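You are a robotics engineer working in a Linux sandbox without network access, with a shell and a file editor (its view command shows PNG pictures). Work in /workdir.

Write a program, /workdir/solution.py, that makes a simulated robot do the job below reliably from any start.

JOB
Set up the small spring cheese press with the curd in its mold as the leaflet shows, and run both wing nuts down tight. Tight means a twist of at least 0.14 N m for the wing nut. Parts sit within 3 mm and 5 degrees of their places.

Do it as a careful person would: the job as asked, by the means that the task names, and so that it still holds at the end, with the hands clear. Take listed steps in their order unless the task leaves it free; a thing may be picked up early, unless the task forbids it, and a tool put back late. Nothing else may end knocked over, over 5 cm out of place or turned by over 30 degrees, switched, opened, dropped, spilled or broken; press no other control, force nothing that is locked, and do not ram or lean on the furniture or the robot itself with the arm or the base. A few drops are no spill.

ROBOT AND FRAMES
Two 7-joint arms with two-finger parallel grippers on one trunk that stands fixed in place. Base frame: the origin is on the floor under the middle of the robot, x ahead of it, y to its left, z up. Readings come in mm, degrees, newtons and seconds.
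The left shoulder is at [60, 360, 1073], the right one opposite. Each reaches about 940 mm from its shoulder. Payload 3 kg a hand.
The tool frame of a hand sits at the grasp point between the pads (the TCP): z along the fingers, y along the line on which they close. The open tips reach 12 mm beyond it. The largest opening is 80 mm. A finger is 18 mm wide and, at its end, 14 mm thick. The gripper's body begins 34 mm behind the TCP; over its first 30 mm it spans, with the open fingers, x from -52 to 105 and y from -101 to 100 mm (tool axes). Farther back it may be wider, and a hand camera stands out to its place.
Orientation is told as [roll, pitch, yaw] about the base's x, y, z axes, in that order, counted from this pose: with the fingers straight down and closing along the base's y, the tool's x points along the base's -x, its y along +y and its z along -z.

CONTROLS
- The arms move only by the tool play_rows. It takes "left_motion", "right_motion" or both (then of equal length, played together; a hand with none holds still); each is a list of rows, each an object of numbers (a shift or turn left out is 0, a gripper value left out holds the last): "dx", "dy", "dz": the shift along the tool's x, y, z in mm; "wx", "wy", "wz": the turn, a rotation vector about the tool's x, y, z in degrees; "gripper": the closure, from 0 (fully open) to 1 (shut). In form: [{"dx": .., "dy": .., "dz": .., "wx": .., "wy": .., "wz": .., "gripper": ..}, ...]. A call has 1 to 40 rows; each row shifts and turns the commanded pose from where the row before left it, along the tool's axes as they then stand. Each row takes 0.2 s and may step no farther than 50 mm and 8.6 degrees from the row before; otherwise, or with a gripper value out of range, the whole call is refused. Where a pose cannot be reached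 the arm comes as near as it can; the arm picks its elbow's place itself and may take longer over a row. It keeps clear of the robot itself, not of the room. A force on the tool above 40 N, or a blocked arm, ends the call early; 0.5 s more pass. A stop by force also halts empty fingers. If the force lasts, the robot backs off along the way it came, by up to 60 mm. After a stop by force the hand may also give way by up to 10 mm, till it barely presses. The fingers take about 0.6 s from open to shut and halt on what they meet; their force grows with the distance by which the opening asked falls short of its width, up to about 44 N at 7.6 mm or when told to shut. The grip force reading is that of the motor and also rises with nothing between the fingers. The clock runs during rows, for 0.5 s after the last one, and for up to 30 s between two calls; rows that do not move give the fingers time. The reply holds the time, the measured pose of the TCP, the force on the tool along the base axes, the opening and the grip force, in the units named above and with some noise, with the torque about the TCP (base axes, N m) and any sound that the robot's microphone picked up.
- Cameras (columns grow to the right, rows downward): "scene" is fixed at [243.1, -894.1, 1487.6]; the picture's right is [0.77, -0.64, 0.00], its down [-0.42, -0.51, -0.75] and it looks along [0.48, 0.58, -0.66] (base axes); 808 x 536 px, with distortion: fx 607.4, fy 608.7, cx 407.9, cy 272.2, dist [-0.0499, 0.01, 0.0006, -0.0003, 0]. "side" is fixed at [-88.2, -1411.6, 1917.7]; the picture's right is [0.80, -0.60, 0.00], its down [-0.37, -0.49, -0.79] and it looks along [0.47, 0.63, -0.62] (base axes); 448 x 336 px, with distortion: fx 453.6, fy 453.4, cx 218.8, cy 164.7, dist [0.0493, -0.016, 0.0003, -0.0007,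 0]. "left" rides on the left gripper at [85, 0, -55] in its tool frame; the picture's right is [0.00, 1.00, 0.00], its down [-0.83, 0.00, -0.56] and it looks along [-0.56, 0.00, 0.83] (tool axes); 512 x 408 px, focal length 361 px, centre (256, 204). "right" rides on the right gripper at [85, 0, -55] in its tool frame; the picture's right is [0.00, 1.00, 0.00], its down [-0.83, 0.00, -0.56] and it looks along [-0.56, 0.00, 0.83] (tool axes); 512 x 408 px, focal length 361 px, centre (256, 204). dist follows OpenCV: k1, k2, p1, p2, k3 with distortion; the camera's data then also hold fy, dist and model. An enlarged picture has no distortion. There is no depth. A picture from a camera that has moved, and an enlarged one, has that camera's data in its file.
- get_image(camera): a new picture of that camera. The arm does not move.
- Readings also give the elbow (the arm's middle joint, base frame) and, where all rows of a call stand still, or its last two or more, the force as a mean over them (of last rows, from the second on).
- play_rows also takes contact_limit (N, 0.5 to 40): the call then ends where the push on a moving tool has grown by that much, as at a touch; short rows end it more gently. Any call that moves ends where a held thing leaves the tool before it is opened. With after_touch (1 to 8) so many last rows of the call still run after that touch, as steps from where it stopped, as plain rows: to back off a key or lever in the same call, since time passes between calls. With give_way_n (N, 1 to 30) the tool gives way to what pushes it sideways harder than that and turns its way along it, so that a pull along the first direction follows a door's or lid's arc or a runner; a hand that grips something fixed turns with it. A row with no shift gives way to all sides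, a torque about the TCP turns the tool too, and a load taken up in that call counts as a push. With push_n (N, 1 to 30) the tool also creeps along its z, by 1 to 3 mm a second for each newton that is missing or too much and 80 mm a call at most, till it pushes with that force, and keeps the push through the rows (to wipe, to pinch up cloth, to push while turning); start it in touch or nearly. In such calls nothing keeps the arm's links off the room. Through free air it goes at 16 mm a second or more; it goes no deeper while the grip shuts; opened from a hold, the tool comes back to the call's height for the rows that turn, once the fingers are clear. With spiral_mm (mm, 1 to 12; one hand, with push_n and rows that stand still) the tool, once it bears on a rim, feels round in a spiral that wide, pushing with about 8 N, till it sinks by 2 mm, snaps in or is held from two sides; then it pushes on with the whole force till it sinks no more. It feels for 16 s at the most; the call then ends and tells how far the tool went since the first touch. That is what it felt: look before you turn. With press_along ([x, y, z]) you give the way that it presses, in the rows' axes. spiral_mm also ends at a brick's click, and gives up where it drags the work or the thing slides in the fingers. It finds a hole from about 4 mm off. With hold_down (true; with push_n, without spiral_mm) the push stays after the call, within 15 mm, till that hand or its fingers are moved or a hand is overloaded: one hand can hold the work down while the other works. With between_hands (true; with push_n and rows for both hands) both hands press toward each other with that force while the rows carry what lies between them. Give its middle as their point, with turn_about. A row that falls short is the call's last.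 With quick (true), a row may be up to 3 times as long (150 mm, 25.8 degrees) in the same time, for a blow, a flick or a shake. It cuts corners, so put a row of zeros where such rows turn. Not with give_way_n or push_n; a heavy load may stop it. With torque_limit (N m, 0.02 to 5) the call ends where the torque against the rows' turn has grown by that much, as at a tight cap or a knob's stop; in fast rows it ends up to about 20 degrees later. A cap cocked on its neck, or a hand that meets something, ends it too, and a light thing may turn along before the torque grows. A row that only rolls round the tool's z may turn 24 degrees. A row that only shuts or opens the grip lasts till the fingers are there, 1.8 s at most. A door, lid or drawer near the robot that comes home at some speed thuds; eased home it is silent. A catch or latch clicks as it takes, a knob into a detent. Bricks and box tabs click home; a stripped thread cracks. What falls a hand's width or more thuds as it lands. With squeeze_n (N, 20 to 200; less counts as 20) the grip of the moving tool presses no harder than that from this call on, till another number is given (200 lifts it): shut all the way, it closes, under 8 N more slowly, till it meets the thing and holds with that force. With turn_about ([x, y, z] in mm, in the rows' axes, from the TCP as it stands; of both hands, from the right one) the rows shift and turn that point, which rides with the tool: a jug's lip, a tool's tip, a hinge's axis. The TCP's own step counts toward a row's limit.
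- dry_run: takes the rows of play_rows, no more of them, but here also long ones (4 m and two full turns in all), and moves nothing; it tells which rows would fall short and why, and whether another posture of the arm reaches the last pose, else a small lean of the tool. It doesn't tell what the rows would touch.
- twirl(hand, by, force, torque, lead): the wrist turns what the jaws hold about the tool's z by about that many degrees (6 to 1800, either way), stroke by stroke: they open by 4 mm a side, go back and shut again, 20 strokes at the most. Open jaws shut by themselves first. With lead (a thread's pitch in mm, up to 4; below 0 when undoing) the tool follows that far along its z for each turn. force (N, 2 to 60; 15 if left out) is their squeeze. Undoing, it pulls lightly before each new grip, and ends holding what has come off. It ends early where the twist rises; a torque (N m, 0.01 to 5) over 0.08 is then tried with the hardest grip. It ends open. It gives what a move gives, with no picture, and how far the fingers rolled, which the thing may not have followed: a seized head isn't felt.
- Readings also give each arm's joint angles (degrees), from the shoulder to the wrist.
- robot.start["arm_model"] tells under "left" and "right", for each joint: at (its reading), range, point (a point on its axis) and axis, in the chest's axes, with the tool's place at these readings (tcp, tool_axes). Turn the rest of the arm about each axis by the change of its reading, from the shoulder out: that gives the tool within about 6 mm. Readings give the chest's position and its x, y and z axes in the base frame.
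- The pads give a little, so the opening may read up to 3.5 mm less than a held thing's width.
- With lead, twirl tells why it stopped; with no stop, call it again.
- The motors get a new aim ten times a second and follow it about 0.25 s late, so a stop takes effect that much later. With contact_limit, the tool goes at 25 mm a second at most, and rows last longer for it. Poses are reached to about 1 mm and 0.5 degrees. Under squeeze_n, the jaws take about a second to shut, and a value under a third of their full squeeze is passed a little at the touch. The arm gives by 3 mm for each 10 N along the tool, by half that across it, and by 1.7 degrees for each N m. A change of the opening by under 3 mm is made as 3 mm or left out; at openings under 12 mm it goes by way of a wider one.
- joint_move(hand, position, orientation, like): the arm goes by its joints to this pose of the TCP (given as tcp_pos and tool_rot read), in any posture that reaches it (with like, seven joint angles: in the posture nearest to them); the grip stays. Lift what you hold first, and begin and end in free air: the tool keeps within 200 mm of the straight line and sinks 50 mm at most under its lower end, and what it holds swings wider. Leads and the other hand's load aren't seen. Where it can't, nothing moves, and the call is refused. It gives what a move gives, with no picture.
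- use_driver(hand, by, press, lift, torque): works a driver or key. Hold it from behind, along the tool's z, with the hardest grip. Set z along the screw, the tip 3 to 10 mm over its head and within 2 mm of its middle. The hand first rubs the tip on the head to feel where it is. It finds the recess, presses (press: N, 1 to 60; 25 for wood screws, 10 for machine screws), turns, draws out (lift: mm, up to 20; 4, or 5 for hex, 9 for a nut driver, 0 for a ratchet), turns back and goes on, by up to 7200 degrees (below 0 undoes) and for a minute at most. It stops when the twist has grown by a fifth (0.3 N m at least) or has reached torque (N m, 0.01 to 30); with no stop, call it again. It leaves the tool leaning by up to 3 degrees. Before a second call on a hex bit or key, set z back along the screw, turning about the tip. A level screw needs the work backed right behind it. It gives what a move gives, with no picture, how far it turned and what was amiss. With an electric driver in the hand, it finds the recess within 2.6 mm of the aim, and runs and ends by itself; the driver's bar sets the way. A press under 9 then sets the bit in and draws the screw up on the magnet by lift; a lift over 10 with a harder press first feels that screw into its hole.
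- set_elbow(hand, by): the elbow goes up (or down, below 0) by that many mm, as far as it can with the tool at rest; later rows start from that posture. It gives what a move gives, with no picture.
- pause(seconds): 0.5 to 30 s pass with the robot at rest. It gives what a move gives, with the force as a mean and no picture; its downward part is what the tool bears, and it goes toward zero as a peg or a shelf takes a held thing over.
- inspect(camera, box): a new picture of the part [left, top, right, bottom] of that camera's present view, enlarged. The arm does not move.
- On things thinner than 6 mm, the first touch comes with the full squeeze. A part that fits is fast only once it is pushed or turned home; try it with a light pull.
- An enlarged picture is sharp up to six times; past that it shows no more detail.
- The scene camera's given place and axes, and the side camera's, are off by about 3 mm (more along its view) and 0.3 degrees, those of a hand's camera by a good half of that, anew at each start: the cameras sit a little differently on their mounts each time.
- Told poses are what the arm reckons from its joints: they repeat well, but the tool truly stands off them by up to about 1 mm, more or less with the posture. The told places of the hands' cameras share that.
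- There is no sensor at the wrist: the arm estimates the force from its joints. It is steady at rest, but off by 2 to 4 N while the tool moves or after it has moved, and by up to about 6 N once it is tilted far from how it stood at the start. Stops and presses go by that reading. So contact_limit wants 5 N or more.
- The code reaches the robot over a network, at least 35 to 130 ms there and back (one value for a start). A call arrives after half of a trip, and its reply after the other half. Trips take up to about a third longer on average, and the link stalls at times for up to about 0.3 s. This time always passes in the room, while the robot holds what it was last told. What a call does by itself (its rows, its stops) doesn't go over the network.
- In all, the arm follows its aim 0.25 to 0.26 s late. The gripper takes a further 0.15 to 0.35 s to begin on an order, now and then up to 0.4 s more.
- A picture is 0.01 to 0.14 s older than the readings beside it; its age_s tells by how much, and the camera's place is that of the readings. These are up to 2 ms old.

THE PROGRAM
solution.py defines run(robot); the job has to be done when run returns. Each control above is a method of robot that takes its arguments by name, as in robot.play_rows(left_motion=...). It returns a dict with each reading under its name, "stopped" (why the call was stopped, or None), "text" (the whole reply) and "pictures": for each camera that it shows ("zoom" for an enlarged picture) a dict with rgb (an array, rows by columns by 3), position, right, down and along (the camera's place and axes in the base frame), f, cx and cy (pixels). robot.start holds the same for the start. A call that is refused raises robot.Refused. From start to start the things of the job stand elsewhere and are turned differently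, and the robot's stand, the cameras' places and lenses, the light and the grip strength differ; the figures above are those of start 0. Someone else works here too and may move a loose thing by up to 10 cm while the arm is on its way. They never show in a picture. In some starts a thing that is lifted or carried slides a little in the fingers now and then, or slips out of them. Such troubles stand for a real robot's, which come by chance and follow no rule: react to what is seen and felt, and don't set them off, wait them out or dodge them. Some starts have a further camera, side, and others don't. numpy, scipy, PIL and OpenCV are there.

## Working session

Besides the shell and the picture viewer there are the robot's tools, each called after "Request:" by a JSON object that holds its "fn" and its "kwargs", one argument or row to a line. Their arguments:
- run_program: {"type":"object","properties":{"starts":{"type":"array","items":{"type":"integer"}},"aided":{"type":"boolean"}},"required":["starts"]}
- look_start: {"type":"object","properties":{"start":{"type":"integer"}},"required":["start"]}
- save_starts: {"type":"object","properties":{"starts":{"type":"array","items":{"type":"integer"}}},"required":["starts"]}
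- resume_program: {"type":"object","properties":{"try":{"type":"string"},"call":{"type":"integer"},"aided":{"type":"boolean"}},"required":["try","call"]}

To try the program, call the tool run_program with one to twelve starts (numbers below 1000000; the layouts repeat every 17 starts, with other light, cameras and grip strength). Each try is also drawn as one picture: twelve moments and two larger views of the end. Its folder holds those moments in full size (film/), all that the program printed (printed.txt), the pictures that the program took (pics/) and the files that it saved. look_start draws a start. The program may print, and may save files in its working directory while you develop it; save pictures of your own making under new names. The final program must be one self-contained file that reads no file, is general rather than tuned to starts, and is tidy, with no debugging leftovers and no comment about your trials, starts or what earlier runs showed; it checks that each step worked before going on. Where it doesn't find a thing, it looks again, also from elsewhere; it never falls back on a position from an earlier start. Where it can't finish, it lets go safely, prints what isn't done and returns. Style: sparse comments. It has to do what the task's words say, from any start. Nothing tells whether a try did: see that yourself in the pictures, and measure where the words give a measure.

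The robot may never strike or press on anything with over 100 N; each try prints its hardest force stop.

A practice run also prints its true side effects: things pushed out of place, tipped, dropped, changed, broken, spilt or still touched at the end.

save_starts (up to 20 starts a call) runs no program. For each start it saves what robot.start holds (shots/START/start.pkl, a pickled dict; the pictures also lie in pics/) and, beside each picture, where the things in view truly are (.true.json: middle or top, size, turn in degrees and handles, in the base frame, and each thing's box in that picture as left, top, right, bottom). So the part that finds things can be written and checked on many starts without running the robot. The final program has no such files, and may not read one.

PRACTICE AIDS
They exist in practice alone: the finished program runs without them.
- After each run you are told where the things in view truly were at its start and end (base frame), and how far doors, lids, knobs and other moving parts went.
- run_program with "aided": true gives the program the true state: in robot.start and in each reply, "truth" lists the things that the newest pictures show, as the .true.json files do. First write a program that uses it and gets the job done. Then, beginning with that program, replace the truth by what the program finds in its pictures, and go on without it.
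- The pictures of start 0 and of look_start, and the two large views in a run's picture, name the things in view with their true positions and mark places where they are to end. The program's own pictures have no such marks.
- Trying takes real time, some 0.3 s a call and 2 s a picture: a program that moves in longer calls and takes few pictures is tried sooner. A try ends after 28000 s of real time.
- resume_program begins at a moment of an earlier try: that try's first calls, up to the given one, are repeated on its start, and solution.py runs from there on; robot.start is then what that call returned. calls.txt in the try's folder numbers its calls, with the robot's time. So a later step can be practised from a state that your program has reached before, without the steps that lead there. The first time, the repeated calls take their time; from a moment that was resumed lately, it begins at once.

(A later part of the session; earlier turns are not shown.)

```bash
cd /workdir && wc -l src/*.py && cat src/a_geom.py src/b_parts.py src/c_fit.py
```

```text
  243 src/a_geom.py
   85 src/b_parts.py
  159 src/c_fit.py
  236 src/d_arm.py
  279 src/e_find.py
  280 src/f_plan.py
  175 src/g_look.py
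  233 src/h_work.py
  182 src/i_job.py
 1872 total
"""Assembles the spring cheese press and tightens its wing nuts.

Parts are found by fitting edge models to the pictures of the hand cameras.
Lengths are in mm, angles in degrees, poses are 4x4 matrices in the base frame.
"""
import collections
import functools
import itertools

import cv2
import numpy as np
from scipy.spatial.transform import Rotation

UP = np.array([0.0, 0.0, 1.0])


# ---------------------------------------------------------------- geometry

def unit(v):
    v = np.asarray(v, float)
    return v / np.maximum(np.linalg.norm(v, axis=-1, keepdims=True), 1e-9)


def length(v):
    return float(np.linalg.norm(v))


def dot(a, b):
    return (a * b).sum(-1)


def turn(axis, angle):
    return Rotation.from_rotvec(unit(axis) * angle, degrees=True).as_matrix()


def rotvec(R):
    return Rotation.from_matrix(R).as_rotvec(degrees=True)


def heading(angle):
    return np.array([np.cos(np.radians(angle)), np.sin(np.radians(angle)), 0.0])


def bearing(v):
    return float(np.degrees(np.arctan2(v[1], v[0])))


def wrap(angle):
    return (angle + 180.0) % 360.0 - 180.0


def between(a, b):
    return np.degrees(np.arccos(np.clip(dot(unit(a), unit(b)), -1, 1)))


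def apart(A, B):
    """The angle between the axes of poses."""
    return np.degrees(np.arccos(np.clip(((A[..., :3, :3] * B[..., :3, :3]).sum((-1, -2)) - 1) / 2, -1, 1)))


def align(a, b):
    """The smallest rotation that takes direction a to b."""
    axis = np.cross(a, b)
    if length(axis) < 1e-6:
        axis = np.cross(a, [1.0, 0.01, 0.0])
    return turn(axis, between(a, b))


def pose(position=(0, 0, 0), R=None):
    T = np.eye(4)
    T[:3, 3] = position
    if R is not None:
        T[:3, :3] = R
    return T


def inverse(T):
    return pose(-T[:3, :3].T @ T[:3, 3], T[:3, :3].T)


def apply(T, points):
    return np.asarray(points, float) @ T[:3, :3].T + T[:3, 3]


def apply_all(poses, points):
    return points @ np.swapaxes(poses[..., :3, :3], -1, -2) + poses[..., None, :3, 3]


def shifted(T, by):
    T = np.array(np.broadcast_to(T, np.broadcast_shapes(np.shape(by)[:-1], T.shape[:-2]) + (4, 4)))
    T[..., :3, 3] += by
    return T


def raised(T, by):
    return shifted(T, np.multiply.outer(by, UP))


def rotated(T, R, about):
    return pose(about + R @ (T[:3, 3] - about), R @ T[:3, :3])


def lean(T):
    return between(T[..., :3, 2], UP)


def tool_axes(yaw, tilt=0.0):
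    """Fingers down; a positive tilt raises the camera's side."""
    return turn(UP, yaw) @ np.diag([-1.0, 1.0, -1.0]) @ turn([0, 1, 0], tilt)


class Block:
    """A convex polygon, drawn out along one of the axes."""

    def __init__(self, polygon, low, high, axis=2):
        polygon = np.array(polygon, float)
        self.faces = [np.insert(polygon, axis, level, axis=1) for level in (low, high)]
        self.corners = np.vstack(self.faces)
        sides = np.roll(polygon, -1, 0) - polygon
        normals = unit(np.c_[sides[:, 1], -sides[:, 0]])
        normals *= np.sign(((polygon - polygon.mean(0)) * normals).sum(1))[:, None]
        way = np.eye(3)[axis]
        self.normals = np.vstack([np.insert(normals, axis, 0, axis=1), way, -way])
        self.levels = np.r_[(normals * polygon).sum(1), high, -low]

    @classmethod
    def box(cls, x, y, z):
        return cls([(x[0], y[0]), (x[1], y[0]), (x[1], y[1]), (x[0], y[1])], *z)

    def lines(self):
        return [pair for face in self.faces for pair in zip(face, np.roll(face, -1, 0))]

    def skin(self, step):
        face, span = self.faces[0], self.faces[1][0] - self.faces[0][0]
        rim = np.vstack([face] + [segment(a, b, step)[0] for a, b in zip(face, np.roll(face, -1, 0))])
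        walls = [rim + t * span for t in np.linspace(0, 1, 2 + int(length(span) / step))]
        return np.vstack(walls + [(rim + face.mean(0)) / 2])

    def distance(self, points):
        out = points @ self.normals.T - self.levels
        return np.linalg.norm(np.maximum(out, 0), axis=-1) + np.minimum(out.max(-1), 0)

    def hides(self, points, rays, margin):
        gap = self.levels + margin - points @ self.normals.T
        rate = rays @ self.normals.T
        t = gap / np.where(np.abs(rate) < 1e-9, 1e-9, rate)
        enter = np.where(rate <= -1e-9, t, 0).max(1)
        leave = np.where(rate > -1e-9, t, np.inf).min(1)
        return leave > np.maximum(enter, 0)


class Tube:
    """An upright hollow cylinder."""

    def __init__(self, inner, outer, low, high, at=(0, 0), outline=True):
        self.inner, self.outer, self.low, self.high = inner, outer, low, high
        self.at, self.outline = np.r_[at, 0.0], outline
        self.corners = np.vstack([ring(outer, z, at, count=24)[0] for z in (low, high)])

    def skin(self, step):
        levels = np.linspace(self.low, self.high, 2 + int((self.high - self.low) / step))
        return np.vstack([ring(self.outer, z, self.at[:2], count=4 + int(6 * self.outer / step))[0] for z in levels])

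    def distance(self, points):
        x, y, z = np.moveaxis(points - self.at, -1, 0)
        r = np.hypot(x, y)
        across = np.maximum(r - self.outer, self.inner - r if self.inner else -np.inf)
        along = np.maximum(z - self.high, self.low - z)
        return np.hypot(np.maximum(across, 0), np.maximum(along, 0)) + np.minimum(np.maximum(across, along), 0)

    def hides(self, points, rays, margin):
        x, y, z = (points - self.at).T
        rise = np.where(np.abs(rays[:, 2]) < 1e-9, 1e-9, rays[:, 2])
        ends = np.sort([(self.low - margin - z) / rise, (self.high + margin - z) / rise], axis=0)
        a = np.maximum(rays[:, 0] ** 2 + rays[:, 1] ** 2, 1e-12)
        middle = -(x * rays[:, 0] + y * rays[:, 1]) / a

        def half(radius):
            return np.sqrt(np.maximum(middle ** 2 - (x * x + y * y - radius ** 2) / a, 0))

        outer = half(self.outer + margin)
        inner = half(self.inner - margin) if self.inner else 0.0
        enter, leave = np.maximum(ends[0], 0), ends[1]
        first = np.minimum(leave, middle - inner) > np.maximum(enter, middle - outer)
        second = np.minimum(leave, middle + outer) > np.maximum(enter, middle + inner)
        return first | second


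def ring(radius, z, at=(0, 0), count=48):
    a = (np.arange(count) + 0.5) * 2 * np.pi / count
    zero = np.zeros(count)
    return (np.c_[at[0] + radius * np.cos(a), at[1] + radius * np.sin(a), zero + z],
            np.c_[-np.sin(a), np.cos(a), zero])


def segment(a, b, step):
    a, b = np.asarray(a, float), np.asarray(b, float)
    count = max(1, int(round(length(b - a) / step)))
    t = (np.arange(count)[:, None] + 0.5) / count
    return a + t * (b - a), np.tile(unit(b - a), (count, 1))


class Shape:
    """Solids that hide and collide, and the edges that show in a picture."""

    def __init__(self, solids, rings=(), lines=(), step=1.5):
        self.solids, self.step = solids, step
        pieces = [ring(*r, count=max(12, int(2 * np.pi * r[0] / step))) for r in rings]
        pieces += [segment(a, b, step) for a, b in lines]
        self.points = np.vstack([p[0] for p in pieces] or [np.zeros((0, 3))])
        self.tangents = np.vstack([p[1] for p in pieces] or [np.zeros((0, 3))])
        self.round = not lines
        self.corners = np.vstack([s.corners for s in solids])
        self.height = self.corners[:, 2].max()
        self.middle = np.array([0, 0, (self.corners[:, 2].min() + self.height) / 2])
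        self.radius = np.linalg.norm(self.corners - self.middle, axis=1).max()

    @functools.lru_cache(None)
    def skin(self, step):
        return np.vstack([s.skin(step) for s in self.solids])

    def distance(self, points):
        return np.min([s.distance(points) for s in self.solids], axis=0)

    def hides(self, points, eye, margin):
        rays = unit(eye - points)
        return np.any([s.hides(points, rays, margin) for s in self.solids], axis=0)

    def edges(self, eye):
        """Points and tangents of the edges that are seen from the eye."""
        pieces = [(self.points, self.tangents)]
        for s in self.solids:
            if isinstance(s, Tube) and s.outline:
                way = (eye - s.at)[:2]
                if length(way) > 1.5 * s.outer:
                    spread = np.degrees(np.arccos(s.outer / length(way)))
                    for side in (-1, 1):
                        foot = s.at + s.outer * heading(bearing(way) + side * spread)
                        steep = length(way) / length(eye - foot)
                        pieces.append(segment(foot + s.low * UP, foot + s.high * UP, self.step / steep))
        points, tangents = (np.vstack(p) for p in zip(*pieces))
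        seen = ~self.hides(points, eye, -0.12)
        return points[seen], tangents[seen]


# ---------------------------------------------------------------- the parts

def rectangle(x, y, z):
    return Block.box((-x, x), (-y, y), (z - 1, z)).lines()[4:]


def board(depth, rests):
    pegs = [Tube(0, radius, BOARD, top, (x, -75), False) for radius, top, x in ((4.5, 26, -30), (7, 20, 30), (3.6, 24, 30))]
    return Shape([Block.box((-130, 130), (-depth, depth), (0, BOARD))] + pegs + rests,
                 lines=rectangle(129.5, depth - 0.5, BOARD) + rectangle(130, depth, 0.5), step=6)


ROD_TOP, SLAB, RECESS, BOARD = 159.5, 20.0, 16.0, 12.0
RODS = [(-75.0, 0.0), (75.0, 0.0)]
WING = [(8.2, 2), (12.9, 3.3), (19.25, 12), (18.3, 18.5), (16.8, 20.3), (14.5, 20.6), (12, 19.6), (7.1, 11)]
WINGS = [Block([(side * x, z) for x, z in WING], -2.1, 2.1, axis=1) for side in (-1, 1)]

SHAPES = {
    'mold board': board(110, []),
    'curd board': board(120, [Block.box((x - 4.5, x + 4.5), (-26, 16), (BOARD, 22)) for x in (-45, 45)]),
    'base': Shape([Block.box((-100, 100), (-62, 62), (0, RECESS)), Tube(48.8, 62, RECESS, SLAB - 1, outline=False)]
                  + [Block.box((50 * side, 100 * side), (-62, 62), (RECESS, SLAB - 1)) for side in (-1, 1)]
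                  + [Tube(0, 4, SLAB + 6, ROD_TOP - 1, at) for at in RODS],
                  rings=[(49, SLAB - 1), (50, SLAB), (48.8, RECESS)] + [(3.1, ROD_TOP, at) for at in RODS],
                  lines=rectangle(100.5, 62.5, SLAB) + rectangle(100, 62, 0.5), step=4),
    'rod': Shape([Tube(0, 4, -25, -1)], rings=[(3.1, 0), (4, -1)], step=0.7),
    'dish': Shape([Tube(46, 48, 0, 22), Tube(0, 47, 0, 2, outline=False), Tube(30, 33, 2, 9, outline=False)],
                  rings=[(48, 22), (46, 22), (48, 0), (33, 10.5), (31.8, 10.5), (30, 9)], step=4),
    'mold': Shape([Tube(25.9, 29.25, 0, 60)], rings=[(29.25, 60), (26.2, 60), (29.25, 0)], step=2.5),
    'curd': Shape([Tube(0, 24.75, 2, 40)], rings=[(23.5, 42), (24.3, 1)], step=2.5),
    'follower': Shape([Tube(0, 25.35, 1, 11), Tube(0, 8, 12, 30)],
                      rings=[(25.35, 10.8), (24.4, 12), (25.35, 1), (6, 32), (8, 12)], step=2),
    'pusher': Shape([Tube(8.85, 23.5, 0, 30)], rings=[(23.5, 30), (23.5, 0), (8.85, 28.5), (10.35, 30)], step=2),
    'bar': Shape([Block.box((-96, 96), (-16, 16), (0, 13))],
                 rings=[(r, z, at) for r, z in ((5, 13.2), (5.6, 14)) for at in RODS],
                 lines=rectangle(95, 15, 14) + rectangle(96, 16, 13) + rectangle(96, 16, 1), step=2.5),
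    'cup': Shape([Tube(9.1, 12.5, 0, 10), Tube(10.15, 12.5, 10, 11, outline=False), Tube(4.7, 12, 0, 2, outline=False)],
                 rings=[(12.5, 11), (12.5, 0), (10.15, 11), (9.1, 10), (4.7, 2), (4.7, 0)], step=1.2),
    'spring': Shape([Tube(6.3, 8.3, 1, 27)], rings=[(8.3, 27), (6.3, 27), (8.3, 1), (6.3, 1)], step=1.2),
    'washer': Shape([Tube(4.5, 12.5, 0, 2.5)], rings=[(12.5, 2.5), (12.5, 0), (4.95, 2.5)], step=1.2),
    'nut': Shape([Tube(4.2, 8.4, 0, 11)] + WINGS, rings=[(8.4, 0), (8.4, 11), (5, 11), (5, 0)],
                 lines=[line for w in WINGS for i, line in enumerate(w.lines()) if i % 8 < 7], step=1.2),
}

STOCK = {'curd board': 1, 'mold board': 1, 'base': 1, 'bar': 1, 'dish': 1, 'mold': 1, 'curd': 1, 'follower': 1, 'pusher': 1,
         'cup': 2, 'washer': 2, 'nut': 2, 'spring': 2}

# Lightness, redness and yellowness against the wood all round, with their spreads.
COLOURS = {'mold': ((0.55, -0.35, -0.36), (0.35, 0.12, 0.13)), 'curd': ((0.47, -0.27, -0.18), (0.25, 0.09, 0.1)),
           'follower': ((0.14, 0.1, 0.36), (0.3, 0.12, 0.15)), 'pusher': ((-0.8, 0.42, 0.45), (0.35, 0.2, 0.3)),
           'cup': ((-0.7, 1.45, 0.4), (0.7, 0.45, 0.4)), 'nut': ((-0.4, 0.2, 0.88), (0.65, 0.2, 0.24)),
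           'spring': ((-1.4, -0.05, -0.12), (0.5, 0.35, 0.35))}

# For things found by their edges: the height of the rim, and the floors they may stand on above the table.
RIMS = {'mold board': (BOARD, [0]), 'curd board': (BOARD, [0]), 'base': (SLAB, [0]), 'bar': (14, [22, 6]),
        'dish': (22, [0, BOARD]), 'mold': (60, [0, BOARD]), 'pusher': (30, [0, BOARD]), 'washer': (2.5, [20, BOARD, 0])}
PLATFORMS = ('mold board', 'curd board', 'base')

# The leans at which a thing may rest.
LEANS = {'cup': (0, 32, 90, 180), 'spring': (0, 90), 'nut': (0, 90, 124, 180), 'follower': (0, 20, 70, 135),
         'pusher': (0, 20, 90), 'mold': (0, 90), 'curd': (0, 90), 'dish': (0, 10), 'washer': (0, 25)}
# The leans from which a thing falls upright when it is let go.
STEADY = {'nut': 30, 'cup': 32, 'washer': 32, 'spring': 15, 'pusher': 27, 'follower': 27, 'mold': 21, 'curd': 21, 'dish': 21, 'bar': 10}


class Thing:
    def __init__(self, kind, T):
        self.kind, self.shape, self.pose = kind, SHAPES[kind], T
        self.placed = False

    @property
    def middle(self):
        return apply(self.pose, self.shape.middle)

    def distance(self, points):
        return self.shape.distance(apply(inverse(self.pose), points))

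    def claims(self, kind, point):
        """Whether a thing of that kind, seen at that point, could only be this one."""
        if self.kind in PLATFORMS[:2] and kind not in PLATFORMS:
            return False
        outline = cv2.convexHull(np.float32(apply(self.pose, self.shape.corners)[:, :2]))
        return cv2.pointPolygonTest(outline, (float(point[0]), float(point[1])), True) > -2


# ---------------------------------------------------------------- edge fitting

# How much larger or smaller than its shape a thing may look.
SWELL = 0.02


class Sight:
    """What a camera can see; covers are the shapes in its way, each with a pose and a margin."""

    def __init__(self, camera, f, centre, size, covers):
        self.camera, self.f, self.centre, self.size = camera, f, np.array(centre, float), np.array(size)
        self.eye = camera[:3, 3]
        self.covers = list(covers)

    def shift(self, by):
        self.camera = shifted(self.camera, by)
        self.eye = self.camera[:3, 3]

    def depth(self, points):
        return (points - self.eye) @ self.camera[:3, 2]

    def project(self, points):
        q = (points - self.eye) @ self.camera[:3, :3]
        return self.centre + self.f * q[..., :2] / np.maximum(q[..., 2:], 1.0)

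    def inside(self, pixels, border=2):
        return ((pixels >= border) & (pixels <= self.size - 1 - border)).all(-1)

    def on_level(self, pixels, z):
        q = (np.asarray(pixels, float) - self.centre) / self.f
        rays = np.concatenate([q, np.ones_like(q[..., :1])], -1) @ self.camera[:3, :3].T
        return self.eye + rays * (z - self.eye[2]) / rays[..., 2:]

    def covered(self, points, extra=0.0):
        hidden = np.zeros(len(points), bool)
        for shape, T, margin in self.covers:
            back = inverse(T)
            hidden |= shape.hides(apply(back, points), apply(back, self.eye), margin + extra)
        return hidden

    def sees(self, point):
        return bool(self.inside(self.project(point), 12)) and not self.covered(point[None], 4.0)[0]

    def outline(self, shape, T):
        """Edge points of a shape in the room and in the picture, with their normals there."""
        points, tangents = shape.edges(apply(inverse(T), self.eye))
        points, tangents = apply(T, points), tangents @ T[:3, :3].T
        pixels = self.project(points)
        keep = np.flatnonzero(self.inside(pixels) & ~self.covered(points))
        cells = np.round(pixels[keep] * self.depth(apply(T, shape.middle)) / self.f) @ (1, 1e4)
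        keep = keep[np.unique(cells, return_index=True)[1]]
        points, pixels = points[keep], pixels[keep]
        along = unit(self.project(points + 0.1 * tangents[keep]) - pixels)
        return points, pixels, np.c_[-along[:, 1], along[:, 0]]


class View(Sight):
    def __init__(self, rgb, camera, f, centre, covers=()):
        super().__init__(camera, f, centre, rgb.shape[1::-1], covers)
        self.rgb, self.slopes = rgb, {}
        mix = np.float32([[0.35, 0.5, 0.15], [1.6, -1.6, 0], [0.4, 0.4, -0.8]])
        self.tones = np.log(rgb.astype(np.float32) + 14.0) @ mix.T
        self.tones -= np.median(self.tones[::4, ::4].reshape(-1, 3), axis=0)

    def slope(self, blur):
        """Colour gradients at a blur in pixels, in units of a just clear edge."""
        level = int(round(2 * np.log2(max(blur, 1.0))))
        if level not in self.slopes:
            blur = 2 ** (level / 2)
            smooth = cv2.GaussianBlur(self.tones, (0, 0), blur)
            gx, gy = (cv2.Sobel(smooth, cv2.CV_32F, dx, 1 - dx, scale=blur / 3.2) for dx in (1, 0))
            usual = np.median(np.sqrt((gx[::4, ::4] ** 2 + gy[::4, ::4] ** 2).sum(-1)))
            clear = np.float32(0.03 + 1.5 * usual)
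            self.slopes[level] = gx / clear, gy / clear
        return self.slopes[level]


def sample(image, pixels):
    pixels = pixels.astype(np.float32)
    return cv2.remap(image, pixels[..., 0], pixels[..., 1], cv2.INTER_LINEAR, borderMode=cv2.BORDER_REPLICATE)


def nearby_edges(view, pixels, normals, scale, reach):
    """Offsets in mm and strengths of the picture's edges across each model point."""
    steps = np.linspace(-reach, reach, 31)
    line = pixels[:, None] + normals[:, None] * (steps * scale[:, None])[..., None]
    gx, gy = (sample(g, line) for g in view.slope(max(0.12, reach / 9) * np.median(scale)))
    nx, ny = normals[:, 0, None, None], normals[:, 1, None, None]
    across = np.linalg.norm(gx * nx + gy * ny, axis=-1)
    along = np.linalg.norm(gy * nx - gx * ny, axis=-1)
    left, mid, right = across[:, :-2], across[:, 1:-1], across[:, 2:]
    peak = (mid >= left) & (mid > right)
    offsets = steps[1:-1] + np.where(peak, (right - left) / (2 * (2 * mid - left - right) + 1e-9), 0) * reach / 15
    power = mid ** 2
    return offsets, peak * power / (power + 1.0 + 6.0 * along[:, 1:-1] ** 2)


class Fit:
    """Draws a shape's edges onto those of the pictures; score runs from 0 to 1.

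    loose says how far the pose may shift along and turn about the axes, slack how far off each camera may stand.
    """

    def __init__(self, shape, start, views, loose, slack=0.4, axes=np.eye(3)):
        self.shape, self.pose, self.views, self.axes = shape, start, views, axes
        self.spread = np.r_[loose[:3], np.radians(loose[3:]), SWELL, np.full(2 * len(views), slack if len(views) > 1 else 1e-3)]
        self.moved = np.zeros(len(self.spread))
        self.score = self.gain = 0.0

    def refine(self, *scales):
        for sigma in scales:
            self.step(sigma)
        return self

    def step(self, sigma):
        middle = apply(self.pose, self.shape.middle)
        terms = []
        for i, view in enumerate(self.views):
            points, pixels, normals = view.outline(self.shape, self.pose)
            if len(points) < 8:
                continue
            scale = view.f / view.depth(points)
            way = np.c_[normals, -((pixels - view.centre) * normals).sum(1) / view.f] @ view.camera[:3, :3].T
            own, spokes = slice(7 + 2 * i, 9 + 2 * i), (pixels - view.project(middle)) / scale[:, None]
            J = np.zeros((len(points), len(self.moved)))
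            J[:, :3], J[:, 3:6], J[:, own] = way @ self.axes, np.cross(points - middle, way) @ self.axes, normals
            J[:, 6] = dot(spokes, normals)
            expected = pixels + (self.moved[own] + self.moved[6] * spokes) * scale[:, None]
            terms.append((J, *nearby_edges(view, expected, normals, scale, 3.5 * sigma)))
        if not terms:
            self.score = self.gain = 0.0
            return
        J, offsets, strengths = (np.vstack(t) for t in zip(*terms))
        every = np.arange(len(J))
        step = np.zeros(len(self.moved))

        def votes(width):
            return strengths * np.exp(-0.5 * ((offsets - (J @ step)[:, None]) / width) ** 2)

        for width in np.array([1.3, 1.1, 1.0, 0.9, 0.8, 0.7]) * sigma:
            vote = votes(width)
            best = vote.argmax(1)
            weight = vote[every, best] / (1.5 * sigma) ** 2
            step = np.linalg.solve((J.T * weight) @ J + np.diag(self.spread ** -2),
                                   J.T @ (weight * offsets[every, best]) - self.moved / self.spread ** 2)
        self.moved += step
        turned = Rotation.from_rotvec(self.axes @ step[3:6]).as_matrix()
        self.pose = shifted(rotated(self.pose, turned, middle), self.axes @ step[:3])
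        self.score = float(votes(sigma).max(1).mean())
        self.gain = (self.score - 0.2) * len(J) ** 0.5 - 0.1 * ((self.moved / self.spread) ** 2).sum()


def best_fit(fits, scales, merit=lambda fit: fit.gain):
    """Refines many fits, keeping the better ones from scale to scale."""
    for sigma in scales:
        fits = sorted((fit.refine(sigma) for fit in fits), key=merit, reverse=True)[:max(4, len(fits) // 3)]
    return fits[0]
```

```bash
cd /workdir && cat src/d_arm.py src/e_find.py
```

```text
# ---------------------------------------------------------------- the arms

PLUMB_TILT = 34.2
CAMERA = pose([85, 0, -55], turn([0, 1, 0], -PLUMB_TILT) @ turn(UP, 90))
TIP, FULLY_OPEN = 12.0, 80.0
UPPER_ARM, FOREARM, FOREARM_BEND, WRIST_BACK, WRIST_SIDE = 326.6, 392.8, 12.1, 207.0, 88.0

PALM = Shape([Block([(-21, -34), (21, -34), (31, -60), (31, -106), (-31, -106), (-31, -60)], -101, 101, axis=1),
              Block.box((-53, -20), (-30, 30), (-80, -44.5)),
              Block([(20, -52), (94.5, -48.5), (106, -65), (106, -100), (20, -100)], -15, 15, axis=1),
              Block.box((-46, 46), (-92, 92), (-148, -106)),
              Tube(0, 52, -200, -106)])


class Trouble(Exception):
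    """A step did not work out."""


@functools.lru_cache(None)
def fingers(width):
    solids = []
    for side in (-1, 1):
        def y(out):
            return side * (width / 2 + out)
        solids.append(Block([(y(0), -6.5), (y(0), TIP), (y(14.5), TIP), (y(14.5), -6.5)], -9, 9, axis=0))
        solids.append(Block([(y(8), -6.5), (y(15.5), -6.5), (y(23), -34), (y(8), -34)], -10.5, 10.5, axis=0))
    return Shape(solids)


def finger_marks(width):
    """The edges of the pads that the hand's own camera sees."""
    seam, back, front, rear = 9.5, 14.2, 9.0, -6.3
    lines = [((seam, rear + 1), (seam, front - 1.5)), ((back, rear + 1), (back, front - 1.5)),
             ((2, front), (back - 1, front)), ((1, rear), (seam, rear)), ((back, rear), (back + 1.6, rear))]
    return Shape([Block.box((-9, 9), (-1, 1), (-1, 1))], step=0.7,
                 lines=[[(9, side * (width / 2 + y), z) for y, z in line] for side in (-1, 1) for line in lines])


def twist(T):
    return bearing(align(T[:3, 2], -UP) @ T[:3, 1]) - 90


def slant(T):
    return 180 - lean(T)


def row(A, B):
    step = inverse(A) @ B
    return dict(zip(('dx', 'dy', 'dz', 'wx', 'wy', 'wz'), map(float, np.r_[step[:3, 3], rotvec(step[:3, :3])])))


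class Arm:
    """tool is where the hand is and aim where it was sent; a held thing has the pose load in the tool's frame."""

    def __init__(self, robot, side):
        self.robot, self.side = robot, side
        model = robot.start['arm_model'][side]
        self.shoulder = np.array(robot.start['chest position']) + model['point'][0]
        self.mid_roll = np.mean(model['range'][6]) * (1 if side == 'left' else -1)
        self.lens = robot.get_image(camera=side)['pictures'][side]
        self.mount, self.offset = np.zeros(3), np.zeros(3)
        self.held = self.load = self.held_width = None
        self.read(robot.start)
        self.aim = self.tool

    def read(self, reply):
        def value(name):
            return np.array(reply[f'{self.side}_{name}'], float)
        turned = Rotation.from_euler('xyz', value('tool_rot'), degrees=True).as_matrix()
        self.tool = pose(value('tcp_pos') + self.offset, turned @ tool_axes(0))
        self.force, self.elbow, self.width = value('wrist_force'), value('elbow'), float(value('grip_width'))
        self.stopped = reply['stopped']
        self.reply = reply

    def call(self, control, **arguments):
        try:
            self.read(getattr(self.robot, control)(**arguments))
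        except self.robot.Refused as refusal:
            self.aim = self.tool
            raise Trouble(str(refusal))

    def posture(self, tools):
        """Wrist point, forearm direction and roll of the last joint, with the elbow up."""
        x, y, z, tcp = np.moveaxis(tools[..., :3, :], -1, 0)
        forearm = unit(tcp - self.shoulder) - 0.6 * UP
        for _ in range(5):
            out = unit(forearm - dot(forearm, z)[..., None] * z)
            wrist = tcp - WRIST_BACK * z - WRIST_SIDE * out
            line = wrist - self.shoulder
            span = np.linalg.norm(line, axis=-1, keepdims=True)
            cosine = (span ** 2 + FOREARM ** 2 - UPPER_ARM ** 2) / (2 * span * FOREARM)
            rise = np.arcsin(line[..., 2:] / span) - np.arccos(np.minimum(cosine, 1)) - np.radians(FOREARM_BEND)
            forearm = unit(line * (1 - UP)) * np.cos(rise) + UP * np.sin(rise)
        return wrist, forearm, wrap(np.degrees(np.arctan2(-dot(out, y), -dot(out, x))) - self.mid_roll)

    def strain(self, tools):
        """0 for an easy pose, more near the limits of the arm, infinite beyond them."""
        wrist, forearm, roll = self.posture(tools)
        z = tools[..., :3, 2]
        outward = unit((wrist - self.shoulder) * (1 - UP))
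        facing = dot(unit(tools[..., :3, 3] - WRIST_BACK * z - wrist), unit(outward - dot(outward, z)[..., None] * z))
        room = np.array([(UPPER_ARM + FOREARM - 5 - np.linalg.norm(wrist - self.shoulder, axis=-1)) / 35,
                         (150 - np.abs(roll)) / 30, (between(forearm, z) - 10) / 12, (facing - 0.3) / 0.3])
        return np.where(room.min(0) < 0, np.inf, 2 * (np.maximum(1 - room, 0) ** 2).sum(0))

    def links(self, tools):
        """The middles of balls that cover the wrist and the forearm."""
        wrist, forearm, _ = self.posture(tools)
        across = unit(np.cross(forearm, tools[..., :3, 2]))
        return np.stack([wrist - back * forearm + side * across for back in (0, 70, 140) for side in (-65, 0, 65)], -2)

    def glide(self, A, B, stride, swing=7.5):
        """Poses along a straight line, turning the way round that the wrist allows."""
        spin = wrap(twist(B) - twist(A))
        bearings = [bearing(T[:3, 3] - self.shoulder) for T in (A, B)]
        allowed = self.posture(B)[2] - self.posture(A)[2] + wrap(bearings[1] - bearings[0])
        if abs(spin) > 20:
            spin += 360 * round((allowed - spin) / 360)
        leans = [rotvec(align(-UP, T[:3, 2])) for T in (A, B)]
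        turned = np.hypot(spin, length(leans[1] - leans[0])) * 1.08
        count = int(max(length(B[:3, 3] - A[:3, 3]) / stride, turned / swing)) + 1
        return [pose(A[:3, 3] + t * (B[:3, 3] - A[:3, 3]),
                     Rotation.from_rotvec(leans[0] + t * (leans[1] - leans[0]), degrees=True).as_matrix()
                     @ tool_axes(twist(A) + t * spin)) for t in np.r_[(np.arange(count) + 0.5) / count, 1]]

    def track(self, goals, stride, swing=7.5):
        poses = [self.aim]
        for goal in goals:
            poses += self.glide(poses[-1], goal, stride, swing)
        return poses

    def reaches(self, goals):
        poses = self.track(goals, 250, 45)
        rows = [row(A, B) for A, B in zip(poses, poses[1:])]
        try:
            return 'every row is in reach' in self.robot.dry_run(**{f'{self.side}_motion': rows[:40]})['text']
        except self.robot.Refused:
            return False

    def play(self, rows, **options):
        """Plays rows and tells whether all of them ran."""
        for first in range(0, len(rows), 40):
            self.call('play_rows', **{f'{self.side}_motion': rows[first:first + 40]}, **options)
            if self.stopped:
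                break
        if self.stopped or 'push_n' in options:
            self.aim = self.tool
        return not self.stopped

    def follow(self, poses, **options):
        self.aim = poses[-1]
        return self.play([row(A, B) for A, B in zip(poses, poses[1:])], **options)

    def move(self, *goals):
        """Goes through free air."""
        stride = 25 if self.held and self.held.kind in ('base', 'curd') else 45
        for way in (goals, goals[-1:]):
            poses = self.track(way, stride)
            if not self.follow(poses + poses[-1:]):
                raise Trouble(self.stopped)
            miss = max(length(self.tool[:3, 3] - self.aim[:3, 3]) / 4, apart(self.tool, self.aim) / 3)
            if miss < 1:
                return
            self.aim = self.tool
            if miss > 4:
                break
        raise Trouble('the hand fell short of its aim')

    def settle(self, goal):
        """Goes to a pose and trims away what the hand stands off it."""
        self.move(goal)
        for _ in range(2):
            if length((goal - self.tool)[:2, 3]) > 0.4 or apart(goal, self.tool) > 0.45:
                aim = goal @ inverse(self.tool) @ self.aim
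                self.follow([self.aim, raised(aim, 3), aim, aim])

    def lower(self, level, slow_over=4.0, limit=7):
        """Sinks to a height, slowly at the end, and tells whether nothing was in the way."""
        depth = self.tool[2, 3] - level
        slow = np.clip(depth, 0, slow_over)
        depths = np.r_[np.arange(0, depth - slow, 4), np.arange(depth - slow, depth, 1.5), depth, depth]
        start, above = self.aim, self.aim[2, 3] - self.tool[2, 3]
        free = self.follow(list(raised(start, -depths)), contact_limit=limit)
        if not free:
            self.aim = raised(start, self.tool[2, 3] + above - start[2, 3])
        return free

    def rest(self, seconds):
        self.call('pause', seconds=seconds)
        if length((self.aim - self.tool)[:3, 3]) > 2.5 or apart(self.aim, self.tool) > 2:
            self.aim = self.tool

    def raise_elbow(self):
        plane = unit(np.cross(self.posture(self.tool)[0] - self.shoulder, UP))
        if abs((self.elbow - self.shoulder) @ plane) > 45:
            self.call('set_elbow', hand=self.side, by=250)
            self.aim = self.tool

    def grip(self, width, **options):
        return self.play([{'gripper': float(np.clip(1 - width / FULLY_OPEN, 0, 1))}], **options)

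    def calibrate(self, views):
        """Finds how the camera sits on its mount from where it sees the fingers."""
        views = [View(v.rgb, CAMERA, v.f, v.centre) for v in views]
        marks = finger_marks(self.width)
        starts = [pose(CAMERA[:3, :3] @ p) for p in itertools.product((-3, 0, 3), (-3, 0, 3), (-4, 0, 4))]
        found = best_fit([Fit(marks, T, views, (4, 4, 4, 0.01, 0.01, 0.01), 0.01) for T in starts], (1.0, 0.6, 0.4, 0.25, 0.2))
        self.mount = -found.pose[:3, 3]
        return found.score

    def sight(self, tool, covers=(), past_load=True):
        own = [(fingers(round(self.width)), tool, 0.9)]
        if self.held and past_load:
            own.append((self.held.shape, tool @ self.load, 1.5))
        return Sight(tool @ shifted(CAMERA, self.mount), self.lens['f'], (self.lens['cx'], self.lens['cy']),
                     self.lens['rgb'].shape[1::-1], own + list(covers))

    def view(self, point=None, radius=0.0, covers=(), past_load=True):
        """A picture of the hand camera, enlarged round a point if one is given."""
        if point is None:
            shot = self.robot.get_image(camera=self.side)['pictures'][self.side]
        else:
            sight = self.sight(self.tool)
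            half = sight.size / 2 * np.clip(radius * sight.f / max(sight.depth(point), 20) / (sight.size[1] / 2), 1 / 6, 1)
            middle = np.clip(sight.project(point), half, sight.size - half)
            box = [int(round(v)) for v in np.r_[middle - half, middle + half]]
            shot = self.robot.inspect(camera=self.side, box=box)['pictures']['zoom']
        axes = Rotation.from_matrix(np.c_[shot['right'], shot['down'], shot['along']]).as_matrix()
        told, self.tool = self.tool, pose(shot['position'], axes) @ inverse(CAMERA)
        # The readings stand a little off the camera's place; keep them in step with it.
        drift = 0.3 * np.clip((self.tool - told)[:3, 3], -1, 1)
        self.offset, self.aim = self.offset + drift, shifted(self.aim, drift)
        sight = self.sight(self.tool, covers, past_load)
        return View(shot['rgb'], sight.camera, shot['f'], (shot['cx'] - 0.5, shot['cy'] - 0.5), sight.covers)


# ---------------------------------------------------------------- finding things

def likeness(kind, tones):
    mean, spread = COLOURS[kind]
    return np.exp(-0.5 * (((tones - np.float32(mean)) / np.float32(spread)) ** 2).sum(-1))


def colour_overlap(kind, T, views):
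    """How well the patch of a kind's colour matches the outline of the thing."""
    if kind not in COLOURS:
        return 1.0
    shape, back = SHAPES[kind], inverse(T)
    middle = apply(T, shape.middle)
    grid = np.stack(np.meshgrid(*2 * [np.linspace(-1.25, 1.25, 28)]), -1).reshape(-1, 2) * shape.radius
    both, either = 0.0, 1e-6
    for view in views:
        points = middle + grid @ view.camera[:3, :2].T
        pixels = view.project(points)
        keep = view.inside(pixels) & ~view.covered(points)
        if keep.any():
            beyond = points[keep] + 2 * shape.radius * unit(points[keep] - view.eye)
            inside = shape.hides(apply(back, beyond), apply(back, view.eye), 0.0)
            coloured = np.minimum(likeness(kind, sample(view.tones, pixels[keep][None])[0]) / 0.15, 1)
            both, either = both + np.minimum(inside, coloured).sum(), either + np.maximum(inside, coloured).sum()
    return both / either


def distance_inside(mask):
    return cv2.distanceTransform(mask.astype(np.uint8), cv2.DIST_L2, 5)


def look_up(grid, origin, points):
    x, y = np.moveaxis(points[..., :2] - origin + 0.5, -1, 0).astype(int)
    return grid[np.clip(y, 0, grid.shape[0] - 1), np.clip(x, 0, grid.shape[1] - 1)]


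class Mosaic:
    """Plumb views laid together on level planes, one cell to the mm."""

    def __init__(self, views):
        self.views = views
        eyes = np.array([v.eye[:2] for v in views])
        self.origin = eyes.min(0) - 170
        self.size = (eyes.max(0) + 170 - self.origin).astype(int)
        self.trust = [self.weights(v) for v in views]
        self.layers = {}

    @staticmethod
    def weights(view):
        pixels = np.stack(np.meshgrid(*(np.arange(4, n, 8) for n in view.size)), -1)
        clear = ~view.covered(view.on_level(pixels.reshape(-1, 2), view.eye[2] - 300), 4.0).reshape(pixels.shape[:2])
        weight = clear * np.exp(-((pixels - view.centre) ** 2).sum(-1) / (0.42 * view.f) ** 2)
        weight[[0, -1]] = weight[:, [0, -1]] = 0
        return cv2.resize(weight.astype(np.float32), tuple(view.size))

    def flatten(self, view, image, z, cell=1):
        corners = np.float32([[0, 0], [1, 0], [1, 1], [0, 1]]) * view.size
        target = (view.on_level(corners, z)[:, :2] - self.origin) / cell
        H = cv2.getPerspectiveTransform(np.float32(corners), np.float32(target))
        return cv2.warpPerspective(image, H, tuple(self.size // cell))

    def layer(self, z):
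        """Mean colours and mean edge directions (as doubled angles) at a height."""
        z = round(z)
        if z not in self.layers:
            total, weights, ones = 0.0, 0.005, np.ones(3, np.float32)
            for view, trust in zip(self.views, self.trust):
                tones, weight = self.flatten(view, view.tones, z), self.flatten(view, trust, z)[..., None]
                gx, gy = (cv2.Sobel(cv2.GaussianBlur(tones, (0, 0), 0.8), cv2.CV_32F, d, 1 - d) for d in (1, 0))
                power = (gx * gx + gy * gy) @ ones + 0.08
                edges = [(gx * gx - gy * gy) @ ones / power, 2 * gx * gy @ ones / power]
                total, weights = total + weight * np.dstack([tones] + edges), weights + weight
            self.layers[z] = total / weights
        return self.layers[z]

    def sharpest_level(self, levels):
        """The height at which the views agree best."""
        details = [cv2.GaussianBlur(v.tones[..., 0], (0, 0), 1.5) - cv2.GaussianBlur(v.tones[..., 0], (0, 0), 5)
                   for v in self.views]
        details = [np.tanh(d / 0.02) * np.sqrt(t) for d, t in zip(details, self.trust)]

        def agreement(z):
            flat = np.array([self.flatten(v, d, z, 3) for v, d in zip(self.views, details)])
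            return (flat.sum(0) ** 2).sum() / (flat ** 2).sum()
        return max(levels, key=agreement)

    def table_top(self, table):
        """How far each cell lies inside the wooden top, clear of floor, leaflet and cloth."""
        tones = cv2.blur(self.layer(table + BOARD)[..., :3], (5, 5))
        wood = (np.abs(tones) < [0.75, 0.2, 0.24]).all(-1) & (tones @ [-1, 3, 0] < 0.65) & tones.any(-1)
        wood = np.pad(cv2.medianBlur(wood.astype(np.uint8), 15), 60)
        closed = (distance_inside(distance_inside(wood == 0) < 55) > 55).astype(np.uint8)
        cv2.floodFill(closed, None, (0, 0), 2)
        top = (closed != 2)[60:-60, 60:-60].astype(np.uint8)
        cold = cv2.medianBlur(((tones[..., 1] < -0.2) | (tones[..., 2] < -0.2)).astype(np.uint8), 7)
        for patch in cv2.findContours(cold, cv2.RETR_EXTERNAL, cv2.CHAIN_APPROX_SIMPLE)[0]:
            if patch[:, 0, 0].max() > self.size[0] - 12 and len(patch) > 20:
                cv2.fillConvexPoly(top, cv2.convexHull(patch), 0)
        return distance_inside(top)

    def by_colour(self, kind, z):
        like = np.clip(likeness(kind, self.layer(z)[..., :3]) / 0.3 - 0.4, 0, 1)
        size = SHAPES[kind].radius
        return cv2.GaussianBlur(like, (0, 0), size / 2) - cv2.GaussianBlur(like, (0, 0), size * 1.2)

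    def by_edges(self, kind, z, yaw):
        shape = SHAPES[kind]
        cell = 1 + int(shape.radius / 45)
        edges = cv2.resize(self.layer(z)[..., 3:], None, fx=1 / cell, fy=1 / cell, interpolation=cv2.INTER_AREA)
        points, tangents = shape.edges(2000 * UP)
        top = np.abs(points[:, 2] - RIMS[kind][0]) < 2
        points, tangents = (a[top] @ turn(UP, yaw).T for a in (points, tangents))
        half = int(np.abs(points[:, :2]).max() / cell) + 3
        kernel = np.zeros((2 * half + 1, 2 * half + 1, 2), np.float32)
        doubled = 2 * np.arctan2(tangents[:, 0], -tangents[:, 1])
        x, y = np.round(points[:, :2] / cell + half).astype(int).T
        np.add.at(kernel, (y, x), np.c_[np.cos(doubled), np.sin(doubled)] / len(points))
        kernel = cv2.GaussianBlur(kernel, (0, 0), 0.6)
        match = sum(cv2.filter2D(edges[..., i], -1, kernel[..., i], borderType=cv2.BORDER_CONSTANT) for i in (0, 1))
        return cv2.resize(match, tuple(self.size))

    def spots(self, kind, table):
        """The likely places for a kind of thing, best first: point, turn, the floor if that is told, and strength."""
        shape = SHAPES[kind]
        rim, floors = RIMS.get(kind, (0, []))
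        yaws = [0] if shape.round else range(-180, 0, 3)
        maps = [((self.by_edges(kind, table + floor + rim, yaw), table + floor + rim, yaw, table + floor)
                 for floor in floors for yaw in yaws)]
        if kind in COLOURS:
            z = table + 6 + 0.6 * shape.height
            maps.append([(self.by_colour(kind, z), z, 0, None)])
        gap = int(min(0.8 * shape.radius, 40))
        peaks = []
        for strength, z, yaw, floor in itertools.chain(*maps):
            highest = strength == cv2.dilate(strength, np.ones((gap, gap), np.uint8))
            for y, x in np.argwhere(highest & (strength > 0.1)):
                peaks.append((-strength[y, x], np.r_[self.origin + [x, y], z], yaw, floor))
        kept = []
        for strength, point, yaw, floor in sorted(peaks, key=lambda p: p[0]):
            if all(length((point - other)[:2]) > gap for other in kept):
                kept.append(point)
                yield point, yaw, floor, -strength


def colour_middle(kind, point, views):
    """The middle of the patch of a kind's colour near a point."""
    reach = 1.6 * SHAPES[kind].radius
    cells = point + np.stack(np.meshgrid(*2 * [np.linspace(-reach, reach, 41)], [0]), -1).reshape(-1, 3)
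    like = np.mean([np.clip(likeness(kind, sample(v.tones, v.project(cells)[None])[0]) / 0.3 - 0.4, 0, 1) for v in views], axis=0)
    for _ in range(4):
        weight = like ** 2 * np.exp(-((cells - point) ** 2).sum(1) / (0.8 * reach) ** 2) + 1e-6
        point = weight @ cells / weight.sum()
    return point


def resting_poses(kind, point, floors, yaw=0.0):
    """The ways in which a thing may rest with its middle over a point."""
    shape = SHAPES[kind]
    for tilt, floor in itertools.product(LEANS.get(kind, [0]), floors):
        if kind not in LEANS or (shape.round and tilt % 180 == 0):
            yaws = [yaw]
        else:
            yaws = range(0, 360 if tilt % 180 else 180, 30 if tilt > 45 or not shape.round else 60)
        for R in (turn(UP, y) @ turn([1, 0, 0], tilt) for y in yaws):
            position = np.r_[point[:2], 0] - R @ shape.middle
            position[2] = floor - (shape.corners @ R.T)[:, 2].min() if tilt else floor
            yield pose(position, R)


def identify(kind, starts, views, coarsest=3.0):
    """The best pose of a thing from several guesses, and how well the pictures bear it out."""
    def merit(fit):
        return max(fit.gain, 0.01) * colour_overlap(kind, fit.pose, views) * (1.15 if lean(fit.pose) < 45 else 1)
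    pixel = min(v.depth(starts[0][:3, 3]) / v.f for v in views)
    scales = [s for s in (3.0, 2.0, 1.2, 0.7, 0.4, 0.25) if 0.6 * pixel < s <= coarsest]
    loose = (8, 8, 0.02 if kind == 'base' else 3, 0.001, 0.001, 12) if kind in PLATFORMS else (8, 8, 3, 8, 8, 12)
    loose = np.multiply(loose, coarsest / 3)
    best = best_fit([Fit(SHAPES[kind], T, views, loose) for T in starts], scales, merit)
    return best.pose, best.score * colour_overlap(kind, best.pose, views) ** 0.5


class Terrain:
    """The height of everything on the table, one cell to the mm."""

    def __init__(self, origin, ground, things):
        tops = np.zeros_like(ground)
        for corners in sorted((apply(t.pose, s.corners) for t in things for s in t.shape.solids), key=lambda c: c[:, 2].max()):
            outline = cv2.convexHull(np.int32(16 * (corners[:, :2] - origin)))
            cv2.fillConvexPoly(tops, outline, float(corners[:, 2].max()), shift=4)
        self.origin, self.maps = origin, {0: np.maximum(tops, ground)}

    def height(self, points, margin=0):
        """The greatest height within a margin of each point."""
        if margin not in self.maps:
            square = round(0.41 * margin)
            grown = cv2.dilate(self.maps[0], np.ones((2 * square + 1,) * 2, np.uint8))
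            self.maps[margin] = cv2.dilate(grown, cv2.getStructuringElement(cv2.MORPH_CROSS, (3, 3)), iterations=margin - square)
        return look_up(self.maps[margin], self.origin, points)

    def gap(self, points, margin):
        return (points[..., 2] - self.height(points, margin)).min(-1)

    def headroom(self, arm, tools, widths, margin=0):
        """How far each tool pose could sink before the hand or the arm met something."""
        tips, links = np.vstack([fingers(round(w)).skin(4) for w in widths]), arm.links(tools)
        return np.min([self.gap(apply_all(tools, tips), 2 + margin), self.gap(apply_all(tools, PALM.skin(12)), 7 + margin) - 2,
                       self.gap(links, 35) - 58, self.gap(links, 60) - 30], axis=0)


class Scene:
    """What is known to stand on the table."""

    def __init__(self, mosaic):
        self.things, self.reserved = [], []
        self.table = float(mosaic.sharpest_level(range(650, 850, 3))) - BOARD
        self.origin, self.top = mosaic.origin, mosaic.table_top(self.table)
        # The leaflet and whatever else lies beyond the bare top count as a steep bank.
        behind = np.arange(self.top.shape[1]) > np.argwhere(self.top > 0)[:, 1].mean()
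        self.bank = np.float32(np.minimum(2.5 * distance_inside(self.top == 0), 200) * behind)

    def inland(self, points):
        return look_up(self.top, self.origin, points)

    def on_table(self, T):
        return pose(np.r_[T[:2, 3], self.table], turn(UP, bearing(T[:3, 0])))

    def all(self, kind):
        return [t for t in self.things if t.kind == kind]

    def loose(self, kind):
        return [t for t in self.all(kind) if not t.placed]

    def count_placed(self, kind):
        return sum(t.placed for t in self.all(kind))

    @property
    def base(self):
        return self.all('base')[0]

    def rod(self, index):
        return Thing('rod', self.base.pose @ pose([*RODS[index], ROD_TOP]))

    def move_press(self, move):
        for thing in self.things:
            if thing.placed or thing.kind == 'base':
                thing.pose = move @ thing.pose

    def terrain(self, without=(), also=()):
        return Terrain(self.origin, self.bank + np.float32(self.table), [t for t in self.things if t not in without] + list(also))

    def covers(self, point, without=()):
        return [(t.shape, t.pose, -0.8) for t in self.things
                if t not in without and length(t.middle - point) < t.shape.radius + 90]

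    def floors(self, point, spread):
        """The heights of what lies under and round a point."""
        column = np.r_[point[:2], self.table] + np.vstack([np.zeros((1, 3)), ring(spread, 0, count=8)[0]])
        heights = np.full(len(column), self.table)
        for thing in self.things:
            if thing.kind in PLATFORMS:
                top = thing.pose[2, 3] + RIMS[thing.kind][0]
                heights[thing.distance(column + (top - 6 - self.table) * UP) < 0] = top
        return heights

    def candidates(self, kind, mosaic, count):
        """Poses and scores of things of a kind that are not known yet, best first."""
        shape = SHAPES[kind]
        free = (spot for spot in mosaic.spots(kind, self.table)
                if self.inland(spot[0]) > 6 and not any(t.claims(kind, spot[0]) for t in self.things))
        found = []
        for point, yaw, floor, strength in itertools.islice(free, count):
            views = sorted((v for v in mosaic.views if v.sees(point)), key=lambda v: length((v.eye - point)[:2]))
            if views:
                floors = [floor] if floor else np.unique(self.floors(point, 0.6 * shape.radius))
                T, score = identify(kind, list(resting_poses(kind, point, floors, yaw)), views[:3 if shape.radius < 60 else 5])
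                found.append((score * strength, T, score))
        return [f[1:] for f in sorted(found, key=lambda f: -f[0])]
```

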